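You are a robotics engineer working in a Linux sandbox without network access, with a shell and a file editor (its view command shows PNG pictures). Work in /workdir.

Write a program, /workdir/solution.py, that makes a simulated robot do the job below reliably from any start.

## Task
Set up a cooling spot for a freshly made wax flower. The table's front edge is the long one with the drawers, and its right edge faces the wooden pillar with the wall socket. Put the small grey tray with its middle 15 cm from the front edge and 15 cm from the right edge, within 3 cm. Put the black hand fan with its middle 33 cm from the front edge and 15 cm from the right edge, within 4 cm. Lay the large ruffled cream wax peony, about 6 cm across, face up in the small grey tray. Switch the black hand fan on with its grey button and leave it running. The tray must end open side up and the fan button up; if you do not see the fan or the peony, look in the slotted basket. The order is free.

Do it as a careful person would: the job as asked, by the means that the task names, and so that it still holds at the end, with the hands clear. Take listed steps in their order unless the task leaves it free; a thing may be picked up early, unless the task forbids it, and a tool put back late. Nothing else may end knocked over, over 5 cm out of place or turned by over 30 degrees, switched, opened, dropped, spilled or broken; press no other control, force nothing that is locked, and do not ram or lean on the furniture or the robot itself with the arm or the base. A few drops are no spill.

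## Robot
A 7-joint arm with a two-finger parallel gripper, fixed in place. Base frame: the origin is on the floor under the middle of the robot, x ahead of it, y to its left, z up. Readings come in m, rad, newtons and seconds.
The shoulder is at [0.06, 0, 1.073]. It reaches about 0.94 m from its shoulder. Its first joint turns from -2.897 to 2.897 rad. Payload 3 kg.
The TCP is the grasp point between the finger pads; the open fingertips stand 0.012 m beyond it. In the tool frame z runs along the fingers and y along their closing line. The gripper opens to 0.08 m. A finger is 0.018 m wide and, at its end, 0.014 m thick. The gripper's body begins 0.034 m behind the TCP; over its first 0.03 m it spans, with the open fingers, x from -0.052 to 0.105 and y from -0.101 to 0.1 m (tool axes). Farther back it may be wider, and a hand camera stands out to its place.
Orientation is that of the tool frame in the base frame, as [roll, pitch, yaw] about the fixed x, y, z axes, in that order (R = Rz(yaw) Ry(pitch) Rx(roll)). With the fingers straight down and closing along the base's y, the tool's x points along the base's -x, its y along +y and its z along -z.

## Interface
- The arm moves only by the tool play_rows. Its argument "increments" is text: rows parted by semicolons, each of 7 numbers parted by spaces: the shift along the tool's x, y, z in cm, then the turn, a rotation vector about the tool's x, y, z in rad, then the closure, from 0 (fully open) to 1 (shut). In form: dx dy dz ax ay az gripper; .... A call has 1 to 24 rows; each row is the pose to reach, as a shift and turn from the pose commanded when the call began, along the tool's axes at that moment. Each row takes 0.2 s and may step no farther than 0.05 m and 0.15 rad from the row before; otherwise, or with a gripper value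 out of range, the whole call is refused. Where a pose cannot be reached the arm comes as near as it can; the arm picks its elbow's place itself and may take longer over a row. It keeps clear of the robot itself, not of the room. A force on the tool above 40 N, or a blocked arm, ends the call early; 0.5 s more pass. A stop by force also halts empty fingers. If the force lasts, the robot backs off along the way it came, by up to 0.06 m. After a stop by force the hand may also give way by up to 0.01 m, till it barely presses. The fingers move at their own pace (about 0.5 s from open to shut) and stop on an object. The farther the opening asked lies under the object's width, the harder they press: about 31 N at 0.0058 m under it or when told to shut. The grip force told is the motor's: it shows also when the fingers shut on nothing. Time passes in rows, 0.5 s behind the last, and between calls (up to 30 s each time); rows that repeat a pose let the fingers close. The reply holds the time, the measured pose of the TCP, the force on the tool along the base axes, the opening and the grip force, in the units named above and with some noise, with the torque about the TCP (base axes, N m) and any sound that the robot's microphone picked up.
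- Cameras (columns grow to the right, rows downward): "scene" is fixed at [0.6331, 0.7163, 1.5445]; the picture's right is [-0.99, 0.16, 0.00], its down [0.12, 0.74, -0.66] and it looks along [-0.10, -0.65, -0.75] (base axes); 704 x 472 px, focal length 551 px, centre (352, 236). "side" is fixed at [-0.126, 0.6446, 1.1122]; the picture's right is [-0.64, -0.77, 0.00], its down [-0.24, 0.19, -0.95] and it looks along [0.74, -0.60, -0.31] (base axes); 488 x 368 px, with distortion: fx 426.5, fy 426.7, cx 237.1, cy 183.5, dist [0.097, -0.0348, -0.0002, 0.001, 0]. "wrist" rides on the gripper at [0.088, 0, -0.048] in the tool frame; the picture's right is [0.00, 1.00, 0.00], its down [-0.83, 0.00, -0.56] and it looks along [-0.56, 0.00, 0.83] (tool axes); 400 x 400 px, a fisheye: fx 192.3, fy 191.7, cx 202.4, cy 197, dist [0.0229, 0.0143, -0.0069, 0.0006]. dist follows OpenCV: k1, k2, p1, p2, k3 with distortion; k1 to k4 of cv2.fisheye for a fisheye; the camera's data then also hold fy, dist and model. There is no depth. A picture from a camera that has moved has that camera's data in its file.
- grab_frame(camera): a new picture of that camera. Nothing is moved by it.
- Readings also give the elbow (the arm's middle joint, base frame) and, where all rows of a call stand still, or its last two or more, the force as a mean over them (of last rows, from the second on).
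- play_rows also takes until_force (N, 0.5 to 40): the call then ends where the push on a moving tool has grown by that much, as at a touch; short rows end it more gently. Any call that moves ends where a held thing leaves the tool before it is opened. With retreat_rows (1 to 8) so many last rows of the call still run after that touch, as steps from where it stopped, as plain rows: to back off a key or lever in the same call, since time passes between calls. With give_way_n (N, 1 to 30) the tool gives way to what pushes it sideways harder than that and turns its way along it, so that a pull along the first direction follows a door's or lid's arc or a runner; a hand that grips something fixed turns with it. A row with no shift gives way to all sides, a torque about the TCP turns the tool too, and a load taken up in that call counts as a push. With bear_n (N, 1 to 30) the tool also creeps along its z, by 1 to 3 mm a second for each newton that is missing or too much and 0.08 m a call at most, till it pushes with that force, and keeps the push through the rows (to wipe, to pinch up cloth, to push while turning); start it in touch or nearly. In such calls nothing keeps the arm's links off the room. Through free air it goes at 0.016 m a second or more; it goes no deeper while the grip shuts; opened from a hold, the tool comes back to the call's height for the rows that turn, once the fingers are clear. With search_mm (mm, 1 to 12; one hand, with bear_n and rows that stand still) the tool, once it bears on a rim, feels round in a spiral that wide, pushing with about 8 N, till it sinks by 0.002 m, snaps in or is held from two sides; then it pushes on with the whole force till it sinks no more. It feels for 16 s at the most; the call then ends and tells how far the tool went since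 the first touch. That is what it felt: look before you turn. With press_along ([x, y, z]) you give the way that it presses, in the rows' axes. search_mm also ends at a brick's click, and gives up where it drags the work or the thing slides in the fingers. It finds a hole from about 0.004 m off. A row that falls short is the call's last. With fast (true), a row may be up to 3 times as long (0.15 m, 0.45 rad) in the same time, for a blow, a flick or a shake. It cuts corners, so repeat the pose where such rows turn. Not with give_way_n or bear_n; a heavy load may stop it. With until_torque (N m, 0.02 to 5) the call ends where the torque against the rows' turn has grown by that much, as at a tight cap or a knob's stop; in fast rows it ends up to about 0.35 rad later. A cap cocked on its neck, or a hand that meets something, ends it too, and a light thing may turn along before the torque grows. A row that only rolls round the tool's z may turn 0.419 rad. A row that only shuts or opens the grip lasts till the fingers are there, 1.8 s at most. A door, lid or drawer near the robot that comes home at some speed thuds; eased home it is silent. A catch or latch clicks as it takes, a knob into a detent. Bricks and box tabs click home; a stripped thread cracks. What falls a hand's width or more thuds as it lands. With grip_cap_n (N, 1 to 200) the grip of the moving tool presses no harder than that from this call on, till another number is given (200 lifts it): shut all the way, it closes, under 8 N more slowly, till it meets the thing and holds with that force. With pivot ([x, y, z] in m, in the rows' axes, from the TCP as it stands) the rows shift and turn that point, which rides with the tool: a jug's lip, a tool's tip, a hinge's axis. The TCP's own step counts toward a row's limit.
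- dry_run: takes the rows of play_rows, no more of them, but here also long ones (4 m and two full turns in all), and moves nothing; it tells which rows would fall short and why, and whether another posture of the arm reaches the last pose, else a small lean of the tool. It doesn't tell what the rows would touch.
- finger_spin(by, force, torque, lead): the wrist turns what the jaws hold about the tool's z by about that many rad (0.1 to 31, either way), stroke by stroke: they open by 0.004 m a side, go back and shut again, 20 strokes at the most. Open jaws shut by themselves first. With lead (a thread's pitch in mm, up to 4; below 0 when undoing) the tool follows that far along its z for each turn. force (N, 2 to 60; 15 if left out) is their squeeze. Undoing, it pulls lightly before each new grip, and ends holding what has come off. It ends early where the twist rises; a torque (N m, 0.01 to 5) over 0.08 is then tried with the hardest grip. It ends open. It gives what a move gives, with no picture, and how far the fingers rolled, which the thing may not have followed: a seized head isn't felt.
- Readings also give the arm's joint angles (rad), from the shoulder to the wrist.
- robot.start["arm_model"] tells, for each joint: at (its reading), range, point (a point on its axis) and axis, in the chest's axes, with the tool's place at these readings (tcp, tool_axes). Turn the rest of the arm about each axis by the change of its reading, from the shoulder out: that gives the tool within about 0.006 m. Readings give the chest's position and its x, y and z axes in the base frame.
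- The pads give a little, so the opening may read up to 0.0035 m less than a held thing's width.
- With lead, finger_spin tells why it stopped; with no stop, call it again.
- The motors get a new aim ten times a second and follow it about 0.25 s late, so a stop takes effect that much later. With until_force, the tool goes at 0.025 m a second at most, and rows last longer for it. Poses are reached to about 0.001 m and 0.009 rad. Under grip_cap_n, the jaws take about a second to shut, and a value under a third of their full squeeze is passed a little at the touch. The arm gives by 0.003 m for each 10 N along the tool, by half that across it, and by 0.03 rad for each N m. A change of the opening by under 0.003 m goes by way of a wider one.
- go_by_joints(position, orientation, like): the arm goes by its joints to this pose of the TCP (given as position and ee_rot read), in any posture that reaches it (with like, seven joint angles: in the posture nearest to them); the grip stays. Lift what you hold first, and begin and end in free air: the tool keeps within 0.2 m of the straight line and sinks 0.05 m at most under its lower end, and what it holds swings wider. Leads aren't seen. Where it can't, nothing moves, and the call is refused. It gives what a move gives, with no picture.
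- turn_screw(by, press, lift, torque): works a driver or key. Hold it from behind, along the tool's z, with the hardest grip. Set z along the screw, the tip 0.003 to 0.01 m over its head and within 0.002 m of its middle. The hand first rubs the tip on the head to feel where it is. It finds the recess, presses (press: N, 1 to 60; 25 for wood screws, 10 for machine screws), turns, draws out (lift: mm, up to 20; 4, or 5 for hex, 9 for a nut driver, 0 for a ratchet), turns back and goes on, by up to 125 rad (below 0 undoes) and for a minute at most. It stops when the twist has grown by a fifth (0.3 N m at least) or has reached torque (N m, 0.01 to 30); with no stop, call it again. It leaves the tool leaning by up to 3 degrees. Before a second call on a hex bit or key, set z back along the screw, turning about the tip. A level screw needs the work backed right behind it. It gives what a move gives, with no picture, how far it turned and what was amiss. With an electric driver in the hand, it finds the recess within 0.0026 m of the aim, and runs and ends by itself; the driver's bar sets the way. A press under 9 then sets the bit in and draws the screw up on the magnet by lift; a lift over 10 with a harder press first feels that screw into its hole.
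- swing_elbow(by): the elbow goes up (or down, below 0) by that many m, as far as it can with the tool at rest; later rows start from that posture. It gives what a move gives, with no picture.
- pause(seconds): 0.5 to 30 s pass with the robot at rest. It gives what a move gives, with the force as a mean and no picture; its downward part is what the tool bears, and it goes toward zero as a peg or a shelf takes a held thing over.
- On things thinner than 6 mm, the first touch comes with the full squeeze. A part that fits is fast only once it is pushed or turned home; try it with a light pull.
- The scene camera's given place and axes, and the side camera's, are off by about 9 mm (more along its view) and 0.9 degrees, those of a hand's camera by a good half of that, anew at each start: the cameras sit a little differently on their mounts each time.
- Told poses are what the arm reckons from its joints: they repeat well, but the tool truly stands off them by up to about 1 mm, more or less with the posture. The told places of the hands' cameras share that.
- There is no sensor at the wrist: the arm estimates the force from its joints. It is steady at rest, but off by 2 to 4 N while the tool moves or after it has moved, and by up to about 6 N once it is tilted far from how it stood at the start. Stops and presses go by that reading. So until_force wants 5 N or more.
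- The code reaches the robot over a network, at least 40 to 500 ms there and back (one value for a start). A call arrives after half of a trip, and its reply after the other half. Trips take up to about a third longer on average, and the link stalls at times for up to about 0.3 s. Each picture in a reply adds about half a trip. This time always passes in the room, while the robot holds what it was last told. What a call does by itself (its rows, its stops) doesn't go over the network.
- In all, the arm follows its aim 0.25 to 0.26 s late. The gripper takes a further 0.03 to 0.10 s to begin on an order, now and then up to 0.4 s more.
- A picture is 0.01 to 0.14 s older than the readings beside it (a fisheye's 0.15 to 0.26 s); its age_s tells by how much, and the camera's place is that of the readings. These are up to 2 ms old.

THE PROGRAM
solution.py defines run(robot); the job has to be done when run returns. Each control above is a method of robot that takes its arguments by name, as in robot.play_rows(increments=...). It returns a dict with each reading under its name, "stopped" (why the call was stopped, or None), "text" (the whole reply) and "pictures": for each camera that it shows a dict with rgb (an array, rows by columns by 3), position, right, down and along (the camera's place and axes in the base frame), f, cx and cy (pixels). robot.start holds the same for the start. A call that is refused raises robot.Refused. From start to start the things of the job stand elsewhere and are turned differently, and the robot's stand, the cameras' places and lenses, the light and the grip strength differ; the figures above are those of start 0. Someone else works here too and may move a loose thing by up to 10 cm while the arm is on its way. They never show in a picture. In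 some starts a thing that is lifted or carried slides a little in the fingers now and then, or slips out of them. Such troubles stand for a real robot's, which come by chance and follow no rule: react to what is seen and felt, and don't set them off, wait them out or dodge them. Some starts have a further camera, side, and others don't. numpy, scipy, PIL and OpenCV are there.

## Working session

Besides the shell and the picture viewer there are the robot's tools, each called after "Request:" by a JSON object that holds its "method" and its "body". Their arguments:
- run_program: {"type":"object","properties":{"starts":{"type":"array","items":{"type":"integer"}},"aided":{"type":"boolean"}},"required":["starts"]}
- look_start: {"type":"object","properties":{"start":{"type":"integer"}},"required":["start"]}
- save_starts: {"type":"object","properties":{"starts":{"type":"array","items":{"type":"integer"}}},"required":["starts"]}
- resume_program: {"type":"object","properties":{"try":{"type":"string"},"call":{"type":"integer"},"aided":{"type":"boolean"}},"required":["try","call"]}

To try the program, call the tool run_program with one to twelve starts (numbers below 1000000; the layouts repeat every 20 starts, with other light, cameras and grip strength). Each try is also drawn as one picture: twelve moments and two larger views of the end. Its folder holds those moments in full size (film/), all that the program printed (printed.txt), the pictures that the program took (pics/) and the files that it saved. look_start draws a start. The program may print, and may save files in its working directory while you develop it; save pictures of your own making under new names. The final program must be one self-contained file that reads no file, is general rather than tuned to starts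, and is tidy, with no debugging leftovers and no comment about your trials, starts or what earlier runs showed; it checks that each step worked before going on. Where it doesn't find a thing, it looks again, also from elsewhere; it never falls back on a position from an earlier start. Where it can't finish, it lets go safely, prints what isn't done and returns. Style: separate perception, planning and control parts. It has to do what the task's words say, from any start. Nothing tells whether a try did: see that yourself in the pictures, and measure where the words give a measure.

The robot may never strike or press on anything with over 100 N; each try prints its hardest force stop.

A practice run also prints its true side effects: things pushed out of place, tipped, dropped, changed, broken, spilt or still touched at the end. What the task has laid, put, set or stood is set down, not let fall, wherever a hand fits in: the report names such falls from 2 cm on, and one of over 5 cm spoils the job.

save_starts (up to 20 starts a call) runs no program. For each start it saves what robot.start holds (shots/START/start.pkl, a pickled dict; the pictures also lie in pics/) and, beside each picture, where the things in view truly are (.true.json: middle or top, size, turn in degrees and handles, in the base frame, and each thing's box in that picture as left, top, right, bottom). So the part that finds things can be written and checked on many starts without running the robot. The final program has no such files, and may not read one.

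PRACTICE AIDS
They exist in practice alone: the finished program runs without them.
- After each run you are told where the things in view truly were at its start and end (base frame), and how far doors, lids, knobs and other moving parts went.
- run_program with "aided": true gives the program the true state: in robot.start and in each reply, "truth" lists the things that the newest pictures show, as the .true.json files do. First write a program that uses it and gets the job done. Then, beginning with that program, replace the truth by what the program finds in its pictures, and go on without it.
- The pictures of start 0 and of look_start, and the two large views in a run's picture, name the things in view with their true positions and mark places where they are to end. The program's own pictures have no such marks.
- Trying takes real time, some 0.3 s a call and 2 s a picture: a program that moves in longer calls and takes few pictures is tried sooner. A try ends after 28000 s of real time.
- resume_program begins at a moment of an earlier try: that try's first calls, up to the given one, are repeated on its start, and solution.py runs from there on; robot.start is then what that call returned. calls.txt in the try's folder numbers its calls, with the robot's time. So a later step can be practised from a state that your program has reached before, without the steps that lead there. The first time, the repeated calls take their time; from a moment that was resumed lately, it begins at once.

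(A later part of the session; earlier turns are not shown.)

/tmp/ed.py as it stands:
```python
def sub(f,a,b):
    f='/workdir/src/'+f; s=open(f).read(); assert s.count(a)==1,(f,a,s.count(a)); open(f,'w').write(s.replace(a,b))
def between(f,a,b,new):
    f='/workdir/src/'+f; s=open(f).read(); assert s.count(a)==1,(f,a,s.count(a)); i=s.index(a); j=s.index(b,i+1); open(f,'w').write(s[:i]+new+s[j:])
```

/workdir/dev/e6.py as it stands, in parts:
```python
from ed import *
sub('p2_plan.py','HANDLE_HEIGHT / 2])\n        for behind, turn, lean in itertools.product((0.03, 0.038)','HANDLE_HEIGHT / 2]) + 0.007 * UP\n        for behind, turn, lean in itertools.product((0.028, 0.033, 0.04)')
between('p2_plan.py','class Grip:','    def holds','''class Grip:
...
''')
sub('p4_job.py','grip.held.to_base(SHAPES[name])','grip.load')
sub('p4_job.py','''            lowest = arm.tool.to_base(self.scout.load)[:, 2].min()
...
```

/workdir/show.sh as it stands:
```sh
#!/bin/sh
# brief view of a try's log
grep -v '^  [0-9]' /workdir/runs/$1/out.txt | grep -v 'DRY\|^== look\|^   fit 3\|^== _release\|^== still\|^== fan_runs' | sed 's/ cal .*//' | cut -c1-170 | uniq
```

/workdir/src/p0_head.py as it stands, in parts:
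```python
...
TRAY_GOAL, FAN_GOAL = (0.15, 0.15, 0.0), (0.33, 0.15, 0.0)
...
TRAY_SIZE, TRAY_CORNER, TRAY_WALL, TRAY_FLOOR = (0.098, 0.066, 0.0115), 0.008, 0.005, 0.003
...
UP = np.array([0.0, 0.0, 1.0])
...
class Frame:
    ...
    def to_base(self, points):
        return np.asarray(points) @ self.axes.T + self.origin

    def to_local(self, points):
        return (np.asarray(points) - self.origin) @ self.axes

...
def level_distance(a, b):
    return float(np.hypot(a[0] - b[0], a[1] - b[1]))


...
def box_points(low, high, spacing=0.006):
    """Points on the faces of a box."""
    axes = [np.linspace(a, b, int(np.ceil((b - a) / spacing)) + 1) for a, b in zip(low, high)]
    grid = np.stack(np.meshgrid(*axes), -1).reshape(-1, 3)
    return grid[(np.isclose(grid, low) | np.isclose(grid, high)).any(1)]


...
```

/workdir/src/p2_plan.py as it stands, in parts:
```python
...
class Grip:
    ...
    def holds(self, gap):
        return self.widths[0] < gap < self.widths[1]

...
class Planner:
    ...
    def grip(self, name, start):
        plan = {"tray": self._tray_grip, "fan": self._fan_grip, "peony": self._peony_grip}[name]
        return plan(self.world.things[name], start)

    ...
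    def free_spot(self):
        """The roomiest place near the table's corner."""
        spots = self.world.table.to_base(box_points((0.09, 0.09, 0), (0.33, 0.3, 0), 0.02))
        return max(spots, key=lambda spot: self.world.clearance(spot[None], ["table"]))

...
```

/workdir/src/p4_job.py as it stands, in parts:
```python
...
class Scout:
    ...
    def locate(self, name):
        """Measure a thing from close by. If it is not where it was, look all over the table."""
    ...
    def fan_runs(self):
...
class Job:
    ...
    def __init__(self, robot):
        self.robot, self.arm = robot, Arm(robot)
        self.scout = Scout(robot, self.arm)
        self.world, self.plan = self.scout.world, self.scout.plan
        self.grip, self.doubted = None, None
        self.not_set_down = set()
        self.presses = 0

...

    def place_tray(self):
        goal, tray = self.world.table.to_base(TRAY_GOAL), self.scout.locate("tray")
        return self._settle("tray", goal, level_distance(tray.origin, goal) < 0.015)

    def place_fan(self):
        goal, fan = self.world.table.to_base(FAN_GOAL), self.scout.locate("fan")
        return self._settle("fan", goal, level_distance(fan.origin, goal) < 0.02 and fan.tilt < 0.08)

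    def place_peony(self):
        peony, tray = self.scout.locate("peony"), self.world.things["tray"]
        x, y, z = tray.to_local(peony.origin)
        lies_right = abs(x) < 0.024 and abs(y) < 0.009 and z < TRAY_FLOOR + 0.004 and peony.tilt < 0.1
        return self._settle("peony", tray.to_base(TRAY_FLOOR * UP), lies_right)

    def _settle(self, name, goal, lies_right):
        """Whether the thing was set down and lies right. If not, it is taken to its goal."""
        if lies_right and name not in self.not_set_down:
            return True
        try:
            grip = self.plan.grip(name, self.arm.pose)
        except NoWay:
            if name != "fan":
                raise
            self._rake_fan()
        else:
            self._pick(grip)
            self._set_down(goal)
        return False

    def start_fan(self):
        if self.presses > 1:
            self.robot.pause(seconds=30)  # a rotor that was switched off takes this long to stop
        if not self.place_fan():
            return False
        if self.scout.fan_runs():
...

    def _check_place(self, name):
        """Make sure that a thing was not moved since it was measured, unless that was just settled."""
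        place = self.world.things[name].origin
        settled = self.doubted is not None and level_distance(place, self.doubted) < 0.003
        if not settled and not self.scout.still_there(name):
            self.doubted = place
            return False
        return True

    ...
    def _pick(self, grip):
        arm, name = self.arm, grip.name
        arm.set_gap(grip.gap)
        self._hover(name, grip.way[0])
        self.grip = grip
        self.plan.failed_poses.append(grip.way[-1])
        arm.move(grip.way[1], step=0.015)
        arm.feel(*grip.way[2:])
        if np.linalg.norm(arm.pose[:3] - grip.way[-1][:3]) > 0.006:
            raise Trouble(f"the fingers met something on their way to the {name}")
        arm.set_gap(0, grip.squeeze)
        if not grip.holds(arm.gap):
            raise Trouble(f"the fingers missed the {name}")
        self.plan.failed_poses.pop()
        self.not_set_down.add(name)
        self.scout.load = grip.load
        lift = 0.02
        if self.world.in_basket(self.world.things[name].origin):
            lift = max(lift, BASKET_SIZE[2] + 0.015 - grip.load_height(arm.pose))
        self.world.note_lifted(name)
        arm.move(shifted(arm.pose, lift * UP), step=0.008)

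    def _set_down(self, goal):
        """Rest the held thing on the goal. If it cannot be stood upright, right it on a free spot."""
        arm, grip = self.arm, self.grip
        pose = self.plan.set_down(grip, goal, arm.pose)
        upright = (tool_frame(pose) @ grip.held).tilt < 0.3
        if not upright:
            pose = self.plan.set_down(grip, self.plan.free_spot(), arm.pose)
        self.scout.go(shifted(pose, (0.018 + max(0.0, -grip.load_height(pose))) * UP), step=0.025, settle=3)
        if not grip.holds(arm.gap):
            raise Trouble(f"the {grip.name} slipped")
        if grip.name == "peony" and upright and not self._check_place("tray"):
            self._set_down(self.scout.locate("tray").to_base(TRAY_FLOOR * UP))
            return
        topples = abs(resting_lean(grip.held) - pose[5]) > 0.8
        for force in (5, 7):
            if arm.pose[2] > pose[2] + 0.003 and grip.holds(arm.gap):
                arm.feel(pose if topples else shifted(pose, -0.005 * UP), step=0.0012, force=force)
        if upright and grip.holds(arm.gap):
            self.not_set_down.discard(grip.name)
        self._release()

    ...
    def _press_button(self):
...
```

Request:
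{"method": "run_program", "body": {"starts": [63,68,75,77], "aided": true}}

```text
start 63: the program ran to its end; ended at 941 s after 566 calls; force stops 0; side effects: black fan was dropped, not set down; black hand fan was let fall 6 cm into its place; picture: runs/023_start63/film.png
truly, at the start (base frame, m): small weighing tray middle [0.482, 0.407, 0.766], turned -109.0 degrees; white desk top top [0.49, 0.3, 0.76], turned -90.0 degrees; black hand fan middle [0.801, 0.292, 0.831], turned -103.0 degrees; large wax peony middle [0.799, 0.179, 0.826], turned -70.0 degrees; small weighing tray top [0.482, 0.407, 0.763], turned -109.0 degrees; black hand fan button middle [0.802, 0.297, 0.829], slid to -0.0 (shut 0.0, open 0.002); tare button middle [0.45, 0.504, 0.783], slid to -0.0 (shut 0.0, open 0.002); scale power button middle [0.556, 0.505, 0.784], slid to -0.0 (shut 0.0, open 0.002); digital scale middle [0.5, 0.602, 0.78], turned 0.0 degrees; seven-petal silicone mould middle [0.634, 0.448, 0.771], turned -75.0 degrees
truly, at the end (base frame, m): small weighing tray middle [0.433, 0.257, 0.766], turned -110.0 degrees; white desk top top [0.49, 0.3, 0.76], turned -90.0 degrees; black hand fan middle [0.617, 0.259, 0.783], turned 88.0 degrees; large wax peony middle [0.431, 0.258, 0.778], turned -127.0 degrees; small weighing tray top [0.433, 0.257, 0.763], turned -110.0 degrees; black hand fan button middle [0.616, 0.253, 0.781], slid to -0.0 (shut 0.0, open 0.002); black hand fan rotor middle [0.615, 0.209, 0.796], turned to 7080082.2 degrees (shut 0.0, open 360.0); small five-petal silicone mould middle [0.76, 0.192, 0.798], turned -90.0 degrees; blue hand fan button middle [0.762, 0.287, 0.808], slid to -0.0 (shut 0.0, open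 0.002); stick box middle [0.76, 0.223, 0.775], turned -90.0 degrees; blue hand fan middle [0.761, 0.296, 0.792], turned -87.0 degrees; blue hand fan rotor middle [0.759, 0.335, 0.803], turned to 0.0 degrees (shut 0.0, open 360.0); slotted basket middle [0.781, 0.262, 0.795], turned -90.0 degrees; wick tab box middle [0.811, 0.181, 0.788], turned -91.0 degrees; seven-petal silicone mould middle [0.634, 0.448, 0.771], turned -75.0 degrees; wick box middle [0.812, 0.289, 0.786], turned -90.0 degrees
truly, parts that move: black hand fan button slides from 0 (shut) to 2 (open) mm: -0 at the start, -0 to 1.1 on the way, -0 at the end; tare button slides from 0 (shut) to 2 (open) mm: -0 at the start, -0 to -0 on the way, -0 at the end; scale power button slides from 0 (shut) to 2 (open) mm: -0 at the start, -0 to -0 on the way, -0 at the end; blue hand fan rotor turns from 0 (shut) to 360 (open) degrees: 0 at the start, 0 to 0 on the way, 0 at the end; black hand fan rotor turns from 0 (shut) to 360 (open) degrees: 0 at the start, -0.4 to 7.08008e+06 on the way, 7.08008e+06 at the end; blue hand fan button slides from 0 (shut) to 2 (open) mm: -0 at the start, -0 to -0 on the way, -0 at the end
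All done.

start 68: the program ran to its end; ended at 499 s after 217 calls; force stops 0; side effects: black fan on the floor; picture: runs/023_start68/film.png
truly, at the start (base frame, m): small weighing tray middle [0.552, 0.408, 0.766], turned -109.0 degrees; white desk top top [0.54, 0.3, 0.76], turned -90.0 degrees; black hand fan middle [0.851, 0.292, 0.831], turned -103.0 degrees; large wax peony middle [0.849, 0.179, 0.826], turned -70.0 degrees; small weighing tray top [0.552, 0.408, 0.763], turned -109.0 degrees
truly, at the end (base frame, m): small weighing tray middle [0.474, 0.258, 0.766], turned -106.0 degrees; white desk top top [0.54, 0.3, 0.76], turned -90.0 degrees; black hand fan middle [0.677, -0.138, 0.023], turned -63.0 degrees; large wax peony middle [0.85, 0.179, 0.826], turned -70.0 degrees; small weighing tray top [0.474, 0.258, 0.763], turned -106.0 degrees; blue hand fan button middle [0.812, 0.287, 0.808], slid to -0.0 (shut 0.0, open 0.002); small five-petal silicone mould middle [0.81, 0.192, 0.798], turned -90.0 degrees; blue hand fan rotor middle [0.809, 0.335, 0.803], turned to 0.0 degrees (shut 0.0, open 360.0); blue hand fan middle [0.811, 0.295, 0.792], turned -87.0 degrees; stick box middle [0.81, 0.223, 0.775], turned -90.0 degrees; seven-petal silicone mould middle [0.684, 0.448, 0.771], turned -75.0 degrees; slotted basket middle [0.831, 0.262, 0.795], turned -90.0 degrees; wick box middle [0.862, 0.289, 0.786], turned -90.0 degrees; scale power button middle [0.606, 0.505, 0.784], slid to -0.0 (shut 0.0, open 0.002); wick tab box middle [0.862, 0.179, 0.788], turned -90.0 degrees; tare button middle [0.5, 0.504, 0.783], slid to -0.0 (shut 0.0, open 0.002)
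truly, parts that move: tare button slides from 0 (shut) to 2 (open) mm: -0 at the start, -0 to -0 on the way, -0 at the end; scale power button slides from 0 (shut) to 2 (open) mm: -0 at the start, -0 to -0 on the way, -0 at the end; drawer lock turns from 0 (shut) to 90 (open) degrees: -0 at the start, -0 to -0 on the way, -0 at the end; lockable drawer slides from 0 (shut) to 330 (open) mm: 0 at the start, 0 to 0 on the way, 0 at the end; black hand fan button slides from 0 (shut) to 2 (open) mm: -0 at the start, -0 to -0 on the way, -0 at the end; blue hand fan rotor turns from 0 (shut) to 360 (open) degrees: 0 at the start, 0 to 0 on the way, 0 at the end; blue hand fan button slides from 0 (shut) to 2 (open) mm: -0 at the start, -0 to -0 on the way, -0 at the end; black hand fan rotor turns from 0 (shut) to 360 (open) degrees: 0 at the start, 0 to 0 on the way, -0 at the end
Stopped: the fan was not found
Not done: the fan in its place; the peony in the tray; the fan running

start 75: the program ran to its end; ended at 629 s after 327 calls; force stops 0; side effects: none; picture: runs/023_start75/film.png
truly, at the start (base frame, m): small weighing tray middle [0.486, 0.346, 0.766], turned -109.0 degrees; white desk top top [0.49, 0.25, 0.76], turned -90.0 degrees; black hand fan middle [0.801, 0.242, 0.831], turned -103.0 degrees; large wax peony middle [0.799, 0.129, 0.826], turned -70.0 degrees; small weighing tray top [0.486, 0.346, 0.763], turned -109.0 degrees; small five-petal silicone mould middle [0.76, 0.142, 0.798], turned -90.0 degrees
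truly, at the end (base frame, m): small weighing tray middle [0.429, 0.207, 0.766], turned -110.0 degrees; white desk top top [0.49, 0.25, 0.76], turned -90.0 degrees; black hand fan middle [0.61, 0.207, 0.783], turned -90.0 degrees; large wax peony middle [0.428, 0.206, 0.778], turned -77.0 degrees; small weighing tray top [0.429, 0.207, 0.763], turned -110.0 degrees; black hand fan button middle [0.61, 0.213, 0.781], slid to -0.0 (shut 0.0, open 0.002); black hand fan rotor middle [0.611, 0.257, 0.796], turned to 2360598.4 degrees (shut 0.0, open 360.0); small five-petal silicone mould middle [0.76, 0.142, 0.798], turned -90.0 degrees; blue hand fan button middle [0.762, 0.237, 0.808], slid to -0.0 (shut 0.0, open 0.002); stick box middle [0.76, 0.173, 0.775], turned -90.0 degrees; blue hand fan middle [0.761, 0.246, 0.792], turned -87.0 degrees; blue hand fan rotor middle [0.759, 0.285, 0.803], turned to 0.0 degrees (shut 0.0, open 360.0); slotted basket middle [0.781, 0.212, 0.795], turned -90.0 degrees; wick tab box middle [0.812, 0.129, 0.788], turned -90.0 degrees; seven-petal silicone mould middle [0.634, 0.398, 0.771], turned -75.0 degrees; wick box middle [0.812, 0.239, 0.786], turned -90.0 degrees
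truly, parts that move: tare button slides from 0 (shut) to 2 (open) mm: -0 at the start, -0 to -0 on the way, -0 at the end; scale power button slides from 0 (shut) to 2 (open) mm: -0 at the start, -0 to -0 on the way, -0 at the end; blue hand fan rotor turns from 0 (shut) to 360 (open) degrees: 0 at the start, 0 to 0 on the way, 0 at the end; drawer lock turns from 0 (shut) to 90 (open) degrees: -0 at the start, -0 to -0 on the way, -0 at the end; black hand fan button slides from 0 (shut) to 2 (open) mm: -0 at the start, -0 to 1 on the way, -0 at the end; blue hand fan button slides from 0 (shut) to 2 (open) mm: -0 at the start, -0 to -0 on the way, -0 at the end; black hand fan rotor turns from 0 (shut) to 360 (open) degrees: 0 at the start, -0.6 to 2.3606e+06 on the way, 2.3606e+06 at the end; lockable drawer slides from 0 (shut) to 330 (open) mm: 0 at the start, 0 to 0 on the way, 0 at the end
All done.

start 77: the program ran to its end; ended at 624 s after 383 calls; force stops 0; side effects: black fan was dropped, not set down; black hand fan was let fall 7 cm into its place; picture: runs/023_start77/film.png
truly, at the start (base frame, m): small weighing tray middle [0.483, 0.354, 0.766], turned -109.0 degrees; white desk top top [0.49, 0.25, 0.76], turned -90.0 degrees; black hand fan middle [0.801, 0.242, 0.831], turned -103.0 degrees; large wax peony middle [0.799, 0.129, 0.826], turned -70.0 degrees; small weighing tray top [0.483, 0.354, 0.763], turned -109.0 degrees; black hand fan button middle [0.802, 0.248, 0.829], slid to -0.0 (shut 0.0, open 0.002); small five-petal silicone mould middle [0.76, 0.142, 0.798], turned -90.0 degrees
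truly, at the end (base frame, m): small weighing tray middle [0.429, 0.208, 0.766], turned -109.0 degrees; white desk top top [0.49, 0.25, 0.76], turned -90.0 degrees; black hand fan middle [0.615, 0.207, 0.783], turned -118.0 degrees; large wax peony middle [0.427, 0.208, 0.778], turned -112.0 degrees; small weighing tray top [0.429, 0.208, 0.763], turned -109.0 degrees; black hand fan button middle [0.618, 0.212, 0.781], slid to -0.0 (shut 0.0, open 0.002); black hand fan rotor middle [0.639, 0.251, 0.796], turned to 1786690.9 degrees (shut 0.0, open 360.0); small five-petal silicone mould middle [0.759, 0.142, 0.798], turned -90.0 degrees; blue hand fan button middle [0.761, 0.238, 0.808], slid to -0.0 (shut 0.0, open 0.002); stick box middle [0.759, 0.173, 0.775], turned -90.0 degrees; blue hand fan middle [0.76, 0.247, 0.792], turned -87.0 degrees; blue hand fan rotor middle [0.758, 0.286, 0.803], turned to -0.0 degrees (shut 0.0, open 360.0); slotted basket middle [0.781, 0.212, 0.795], turned -90.0 degrees; wick tab box middle [0.812, 0.129, 0.788], turned -90.0 degrees; seven-petal silicone mould middle [0.634, 0.398, 0.771], turned -75.0 degrees; wick box middle [0.812, 0.239, 0.786], turned -90.0 degrees
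truly, parts that move: black hand fan button slides from 0 (shut) to 2 (open) mm: -0 at the start, -0 to 1 on the way, -0 at the end; tare button slides from 0 (shut) to 2 (open) mm: -0 at the start, -0 to -0 on the way, -0 at the end; scale power button slides from 0 (shut) to 2 (open) mm: -0 at the start, -0 to -0 on the way, -0 at the end; blue hand fan button slides from 0 (shut) to 2 (open) mm: -0 at the start, -0 to -0 on the way, -0 at the end; blue hand fan rotor turns from 0 (shut) to 360 (open) degrees: 0 at the start, 0 to 0 on the way, -0 at the end; black hand fan rotor turns from 0 (shut) to 360 (open) degrees: 0 at the start, 0 to 1.78669e+06 on the way, 1.78669e+06 at the end; lockable drawer slides from 0 (shut) to 330 (open) mm: 0 at the start, 0 to 0 on the way, 0 at the end
All done.
```

```bash
cd /workdir; for s in 63 68 77; do ./show.sh 023_start$s | grep -v "fit 1\|let_go\|dev drop\|FLICK\|== _set\|== _pick\|LOC tray" | sed -n '/LOC fan/,$p' | sed 's/ err .*\] / true /' | head -$([ $s = 63 ] && echo 48 || echo 22); echo ----; done
```

```text
LOC fan [0.518 0.183 0.048] yaw 77 tilt 1 true 0
   SETDOWN [ 0.628  0.305  0.801 -0.169  0.     0.428] tilt 0
DROPPED fan 0.124 [0.39  0.205 0.13 ]
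TRUTH fan [0.801, 0.292, 0.831] -> [0.612, 0.279, 0.777] -43.0 165
LOC fan [0.334 0.167 0.037] yaw 137 tilt 164 true 165
   SETDOWN [ 0.599  0.301  0.853  2.1    0.    -1.484] tilt 39
   SETDOWN [ 0.595  0.149  0.84  -1.217  0.    -1.604] tilt 32
TRUTH fan [0.612, 0.279, 0.777] -> [0.563, 0.185, 0.783] 89.0 0
LOC fan [ 0.28   0.077 -0.001] yaw -91 tilt 0 true 0
   SETDOWN [ 0.611  0.207  0.798 -0.169  0.     0.005] tilt 0
TRUTH fan [0.563, 0.185, 0.783] -> [0.612, 0.258, 0.783] 90.0 0
LOC fan [ 0.329  0.15  -0.001] yaw -90 tilt 1 true 0
LOC peony [0.516 0.07  0.05 ] yaw -0 tilt 0 true 0
   SETDOWN [0.432 0.256 0.778 1.227 0.    0.419] tilt 0
DROPPED peony 0.177 [0.321 0.093 0.082]
TRUTH peony [0.799, 0.179, 0.826] -> [0.604, 0.207, 0.821] -71.0 0
LOC peony [0.321 0.1   0.044] yaw -0 tilt 0 true 0
   SETDOWN [0.432 0.256 0.785 1.227 0.    0.   ] tilt 0
DROPPED peony 0.175 [0.162 0.146 0.051]
TRUTH tray [0.434, 0.256, 0.766] -> [0.422, 0.263, 0.766] -110.0 0
TRUTH peony [0.604, 0.207, 0.821] -> [0.439, 0.263, 0.778] -93.0 0
LOC peony [0.156 0.156 0.004] yaw -0 tilt 0 true 0
PRINT place_peony: no clear way to grip the peony
LOC peony [0.156 0.156 0.004] yaw -0 tilt 0 true 0
PRINT place_peony: no clear way to grip the peony
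LOC peony [0.156 0.156 0.004] yaw -0 tilt 0 true 0
PRINT place_peony: stopped in row 3: the held thing left the tool; the commanded pose is now the measured one
TRUTH tray [0.422, 0.263, 0.766] -> [0.425, 0.266, 0.766] -108.0 0
TRUTH peony [0.439, 0.263, 0.778] -> [0.442, 0.268, 0.778] -88.0 0
LOC peony [0.159 0.161 0.004] yaw -0 tilt 0 true 0
PRINT place_peony: no clear way to grip the peony
LOC fan [ 0.329  0.15  -0.001] yaw -90 tilt 1 true 0
== _press_button
TRUTH fan [0.612, 0.258, 0.783] -> [0.617, 0.259, 0.783] 88.0 0
LOC fan [ 0.333  0.151 -0.   ] yaw -92 tilt 1 true 0
LOC fan [ 0.333  0.151 -0.   ] yaw -92 tilt 1 true 0
LOC peony [0.159 0.161 0.004] yaw -0 tilt 0 true 0
PRINT place_peony: no clear way to grip the peony
LOC peony [0.159 0.161 0.004] yaw -0 tilt 0 true 0
PRINT place_peony: no clear way to grip the peony
LOC peony [0.159 0.161 0.004] yaw -0 tilt 0 true 0
   SETDOWN [ 0.423  0.265  0.788  1.227  0.    -0.628] tilt 0
TRUTH tray [0.425, 0.266, 0.766] -> [0.411, 0.262, 0.766] -109.0 0
TRUTH peony [0.442, 0.268, 0.778] -> [0.422, 0.266, 0.794] -125.0 3
TRUTH peony [0.422, 0.266, 0.794] -> [0.422, 0.371, 0.854] -106.0 9
TRUTH peony [0.422, 0.371, 0.854] -> [0.362, 0.343, 0.861] -107.0 22
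TRUTH peony [0.362, 0.343, 0.861] -> [0.422, 0.31, 0.892] -109.0 37
   SETDOWN [ 0.408  0.262  0.788  1.227  0.    -0.628] tilt 0
----
LOC fan [0.52  0.184 0.048] yaw 77 tilt 0 true 0
   SETDOWN [ 0.693  0.295  0.8    2.442  0.    -0.913] tilt 0
DROPPED fan 0.124 [0.394 0.197 0.131]
TRUTH tray [0.482, 0.257, 0.766] -> [0.474, 0.258, 0.766] -106.0 0
TRUTH fan [0.851, 0.292, 0.831] -> [0.611, 0.243, 0.777] -29.0 165
LOC fan [0.286 0.133 0.037] yaw 152 tilt 165 true 165
   SETDOWN [ 0.64   0.297  0.853  2.267  0.    -1.484] tilt 39
   SETDOWN [ 0.644  0.148  0.84  -1.224  0.    -1.604] tilt 32
PRINT place_fan: stopped in row 9: the held thing left the tool; the commanded pose is now the measured one
TRUTH fan [0.611, 0.243, 0.777] -> [0.677, -0.138, 0.023] -63.0 90
PRINT Stopped: the fan was not found
PRINT Not done: the fan in its place; the peony in the tray; the fan running
CPU 219.077449328
----
LOC fan [0.521 0.184 0.048] yaw 77 tilt 0 true 0
   SETDOWN [ 0.634  0.251  0.801 -0.349  0.     0.485] tilt 0
DROPPED fan 0.036 [0.48  0.222 0.128]
TRUTH fan [0.801, 0.242, 0.831] -> [0.773, 0.225, 0.836] -115.0 16
LOC fan [0.486 0.171 0.054] yaw 65 tilt 16 true 16
   SETDOWN [ 0.633  0.251  0.799 -0.174  0.     0.476] tilt 0
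DROPPED fan 0.124 [0.386 0.198 0.123]
TRUTH fan [0.773, 0.225, 0.836] -> [0.641, 0.185, 0.783] -127.0 0
LOC fan [0.36  0.128 0.   ] yaw 53 tilt 1 true 0
   SETDOWN [ 0.634  0.251  0.798  3.142  0.    -0.019] tilt 0
TRUTH fan [0.641, 0.185, 0.783] -> [0.611, 0.208, 0.783] -120.0 0
LOC fan [ 0.33   0.151 -0.   ] yaw 60 tilt 1 true 0
LOC peony [0.519 0.072 0.052] yaw -0 tilt 0 true 0
   SETDOWN [0.429 0.207 0.777 1.222 0.    0.209] tilt 0
DROPPED peony 0.191 [0.309 0.113 0.056]
TRUTH peony [0.799, 0.129, 0.826] -> [0.624, 0.162, 0.78] -60.0 45
LOC peony [0.334 0.113 0.013] yaw 33 tilt 56 true 45
PRINT place_peony: stopped in row 3: the held thing left the tool; the commanded pose is now the measured one
TRUTH peony [0.624, 0.162, 0.78] -> [0.622, 0.142, 0.774] -49.0 0
LOC peony [ 0.342  0.085 -0.003] yaw -0 tilt 0 true 0
   SETDOWN [ 0.429  0.207  0.781  1.222  0.    -0.209] tilt 0
TRUTH peony [0.622, 0.142, 0.774] -> [0.43, 0.208, 0.798] -114.0 0
----
```

```bash
cd /workdir; grep -B16 -A3 -m1 "PRINT place_fan: stopped" runs/023_start68/out.txt | cut -c1-200 | sed 's/\[[-0-9., ]*, [-0-9.]*, [-0-9.]*, [-0-9.]*, [-0-9.]*\]//'; grep -A22 -m1 "tilt 164" runs/023_start63/out.txt | cut -c1-200 | sed 's/\[[-0-9., ]*, [-0-9.]*, [-0-9.]*, [-0-9.]*, [-0-9.]*\]//'
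```

```text
== still_there fan
  262.9 [ 0.567  0.268  0.83  -0.666 -0.039  0.712] err [ 0.2 -0.  -1.2] [-0.4, 1.1, 1.1] 0.0741 0.2   
  266.4 [ 0.567  0.267  0.803 -0.666 -0.039  0.712] err [ 0.2 -0.2  0.2] [-0.6, 1.3, 0.4] 0.0741 0.0   
  267.9 [ 0.567  0.267  0.803 -0.666 -0.039  0.713] err [-0.  -0.3  0.2] [-0.5, 1.4, 0.1] 0.0534 31.4   
  269.2 [ 0.567  0.267  0.823 -0.666 -0.04   0.713] err [-0.4 -0.1  0.1] [-1.7, 0.6, -2.7] 0.0534 30.4   
== _set_down
   DRY would fall short: row 12 (row 12: joint 2, 5 at its end (1 is at the shoulder); short by 0.001 m and 1.309 rad; another posture of the arm reaches the last pose)
   DRY would fall short: row 12 (row 12: joint 2, 5 at its end (1 is at the shoulder); short by 0.001 m and 1.292 rad; another posture of the arm reaches the last pose)
   DRY would fall short: row 11, 12 (row 11: joint 2, 5, 6, 7 at its end (1 is at the shoulder); short by 0.002 m and 0.105 rad; another posture of the arm reaches the last pose)
   DRY would fall short: row 11, 12 (row 11: joint 5, 7 at its end (1 is at the shoulder); short by 0.003 m and 0.384 rad; another posture of the arm reaches the last pose)
   DRY would fall short: row 11, 12 (row 11: joint 2, 5 at its end (1 is at the shoulder); short by 0.002 m and 0.611 rad; another posture of the arm reaches the last pose)
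   DRY would fall short: row 11, 12 (row 11: joint 5, 7 at its end (1 is at the shoulder); short by 0.002 m and 0.262 rad; another posture of the arm reaches the last pose)
   SETDOWN [ 0.64   0.297  0.853  2.267  0.    -1.484] tilt 39
   SETDOWN [ 0.644  0.148  0.84  -1.224  0.    -1.604] tilt 32
  278.1 [ 0.611  0.199  0.915 -0.987 -0.017 -0.62 ] err [ 0.  -0.1 -0.6] [0.2, 0.0, 0.5] 0.0534 30.9   
  280.5 [ 0.644  0.148  0.858 -1.224  0.    -1.604] err [-4.3  6.3 15.5] [3.0, -2.8, -0.2] 0.0 21.3  thud, thud stopped in row 9: the held thing left 
PRINT place_fan: stopped in row 9: the held thing left the tool; the commanded pose is now the measured one
== let_go
  282.6 [ 0.64   0.155  0.874 -1.18  -0.008 -1.464] err [-0.7  2.1  3.6] [0.9, -1.3, 1.6] 0.0 21.6   
== _release
LOC fan [0.334 0.167 0.037] yaw 137 tilt 164 err [ 2.5 -4.  62.6] 165 cal [ 3.5  1.6  3.9  0.6 -4.  -1.9]
== _pick
  188.8 [ 0.632  0.296  0.914  1.574 -0.     0.003] err [ 0.4 -0.  -0. ] [1.0, 1.2, 2.3] 0.0737 0.0   
  192.4 [ 0.599  0.307  0.888  0.153 -0.004  0.4  ] err [-0.6 -0.6  0.4] [-0.3, -1.2, 1.7] 0.0737 0.0   
  195.9 [ 0.574  0.315  0.867 -0.927 -0.007  0.701] err [-0.2  0.2 -0.1] [0.3, -0.4, 2.7] 0.0737 0.1   
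== still_there fan
  197.5 [ 0.574  0.315  0.83  -0.927 -0.007  0.701] err [-0.4  0.5 -0.8] [0.8, -0.3, 2.8] 0.0737 0.0   
  201.1 [ 0.574  0.315  0.802 -0.927 -0.007  0.701] err [0.1 0.2 0. ] [0.9, -1.2, 3.1] 0.0737 0.1   
  202.5 [ 0.574  0.315  0.802 -0.925 -0.008  0.702] err [0.1 0.1 0.1] [0.8, -1.4, 3.2] 0.0536 33.2   
  203.8 [ 0.574  0.315  0.822 -0.925 -0.008  0.702] err [-0.5 -0.3 -0. ] [0.7, -1.5, -0.1] 0.0536 32.9   
== _set_down
   DRY would fall short: row 11, 12 (row 11: joint 2, 7 at its end (1 is at the shoulder); short by 0.001 m and 1.745 rad; another posture of the arm reaches the last pose)
   DRY would fall short: row 11, 12 (row 11: joint 5, 6 at its end (1 is at the shoulder); short by 0.001 m and 0.559 rad; another posture of the arm reaches the last pose)
   DRY would fall short: row 10, 11, 12 (row 10: joint 2, 7 at its end (1 is at the shoulder); short by 0.001 m and 1.78 rad; another posture of the arm reaches the last pose)
   DRY would fall short: row 9, 10, 11, 12 (row 9: joint 2, 7 at its end (1 is at the shoulder); short by 0.001 m and 1.71 rad; another posture of the arm reaches the last pose)
   DRY would fall short: row 10, 11, 12 (row 10: joint 7 at its end (1 is at the shoulder); short by 0.001 m and 1.553 rad; another posture of the arm reaches the last pose)
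   DRY would fall short: row 9, 10, 11, 12 (row 9: joint 2, 7 at its end (1 is at the shoulder); short by 0.001 m and 1.885 rad; another posture of the arm reaches the last pose)
   DRY would fall short: row 12 (row 12: joint 2, 7 at its end (1 is at the shoulder); short by 0.001 m and 1.78 rad; another posture of the arm reaches the last pose)
   SETDOWN [ 0.599  0.301  0.853  2.1    0.    -1.484] tilt 39
   SETDOWN [ 0.595  0.149  0.84  -1.217  0.    -1.604] tilt 32
  212.0 [ 0.587  0.217  0.915 -1.097 -0.003 -0.659] err [ 0.4 -1.  -0.9] [2.8, 1.4, -1.0] 0.0536 33.0   
  216.1 [ 0.595  0.149  0.858 -1.217  0.    -1.604] err [-0.5  0.5  0.7] [2.2, 0.1, 0.1] 0.0536 32.7   
  220.7 [ 0.595  0.149  0.835 -1.217  0.    -1.604] err [-0.3 -0.3  0.4] [2.6, -1.7, 2.0] 0.0536 32.7   
```

```bash
cd /workdir/dev && cat > e7.py <<'E'
from ed import *
sub('p2_plan.py','''"""The roomiest place near the table's corner."""''','''"""A roomy place on the table, well in from its edges."""''')
sub('p2_plan.py','box_points((0.09, 0.09, 0), (0.33, 0.3, 0), 0.02)','box_points((0.14, 0.15, 0), (0.33, 0.3, 0), 0.015)')
sub('p4_job.py','''        self.not_set_down = set()
''','')
sub('p4_job.py','''        self.not_set_down.add(name)
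''','')
sub('p4_job.py','''        if upright and grip.holds(arm.gap):
            self.not_set_down.discard(grip.name)
''','')
between('p4_job.py','    def place_tray','        try:\n            grip = self.plan.grip','''    def place_tray(self):
        goal, tray = self.world.table.to_base(TRAY_GOAL), self.scout.locate("tray")
        if level_distance(tray.origin, goal) < 0.015:
            return True
        self._move("tray", goal)
        return False

    def place_fan(self):
        goal, fan = self.world.table.to_base(FAN_GOAL), self.scout.locate("fan")
        if level_distance(fan.origin, goal) < 0.02 and fan.tilt < 0.08:
            return True
        self._move("fan", goal)
        return False

    def place_peony(self):
        peony, tray = self.scout.locate("peony"), self.world.things["tray"]
        x, y, z = tray.to_local(peony.origin)
        if abs(x) < 0.026 and abs(y) < 0.011 and z < TRAY_FLOOR + 0.004 and peony.tilt < 0.1:
            return True
        self._move("peony", tray.to_base(TRAY_FLOOR * UP))
        return False

    def start_fan(self):
        if self.presses > 1:
            self.robot.pause(seconds=30)  # a rotor that was switched off takes this long to stop
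        if not self.place_fan():
            return False
        if self.scout.fan_runs():
            return True
        self._press_button()
        return False

    def _move(self, name, goal):
''')
between('p4_job.py','''            self._set_down(goal)
        return False
''','    def _check_place','''            self._set_down(goal)

''')
E
python3 e7.py; cd ..; ./build.sh; sed -n '/^class Job/,$p' src/p4_job.py | sed -n 60,85p; ./build.sh dev/wrap.py
```

```text
    def start_fan(self):
        if self.presses > 1:
            self.robot.pause(seconds=30)  # a rotor that was switched off takes this long to stop
        if not self.place_fan():
            return False
        if self.scout.fan_runs():
            return True
        self._press_button()
        return False

    def _move(self, name, goal):
        try:
            grip = self.plan.grip(name, self.arm.pose)
        except NoWay:
            if name != "fan":
                raise
            self._rake_fan()
        else:
            self._pick(grip)
            self._set_down(goal)

    def _check_place(self, name):
        """Make sure that a thing was not moved since it was measured, unless that was just settled."""
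        place = self.world.things[name].origin
        settled = self.doubted is not None and level_distance(place, self.doubted) < 0.003
        if not settled and not self.scout.still_there(name):
```

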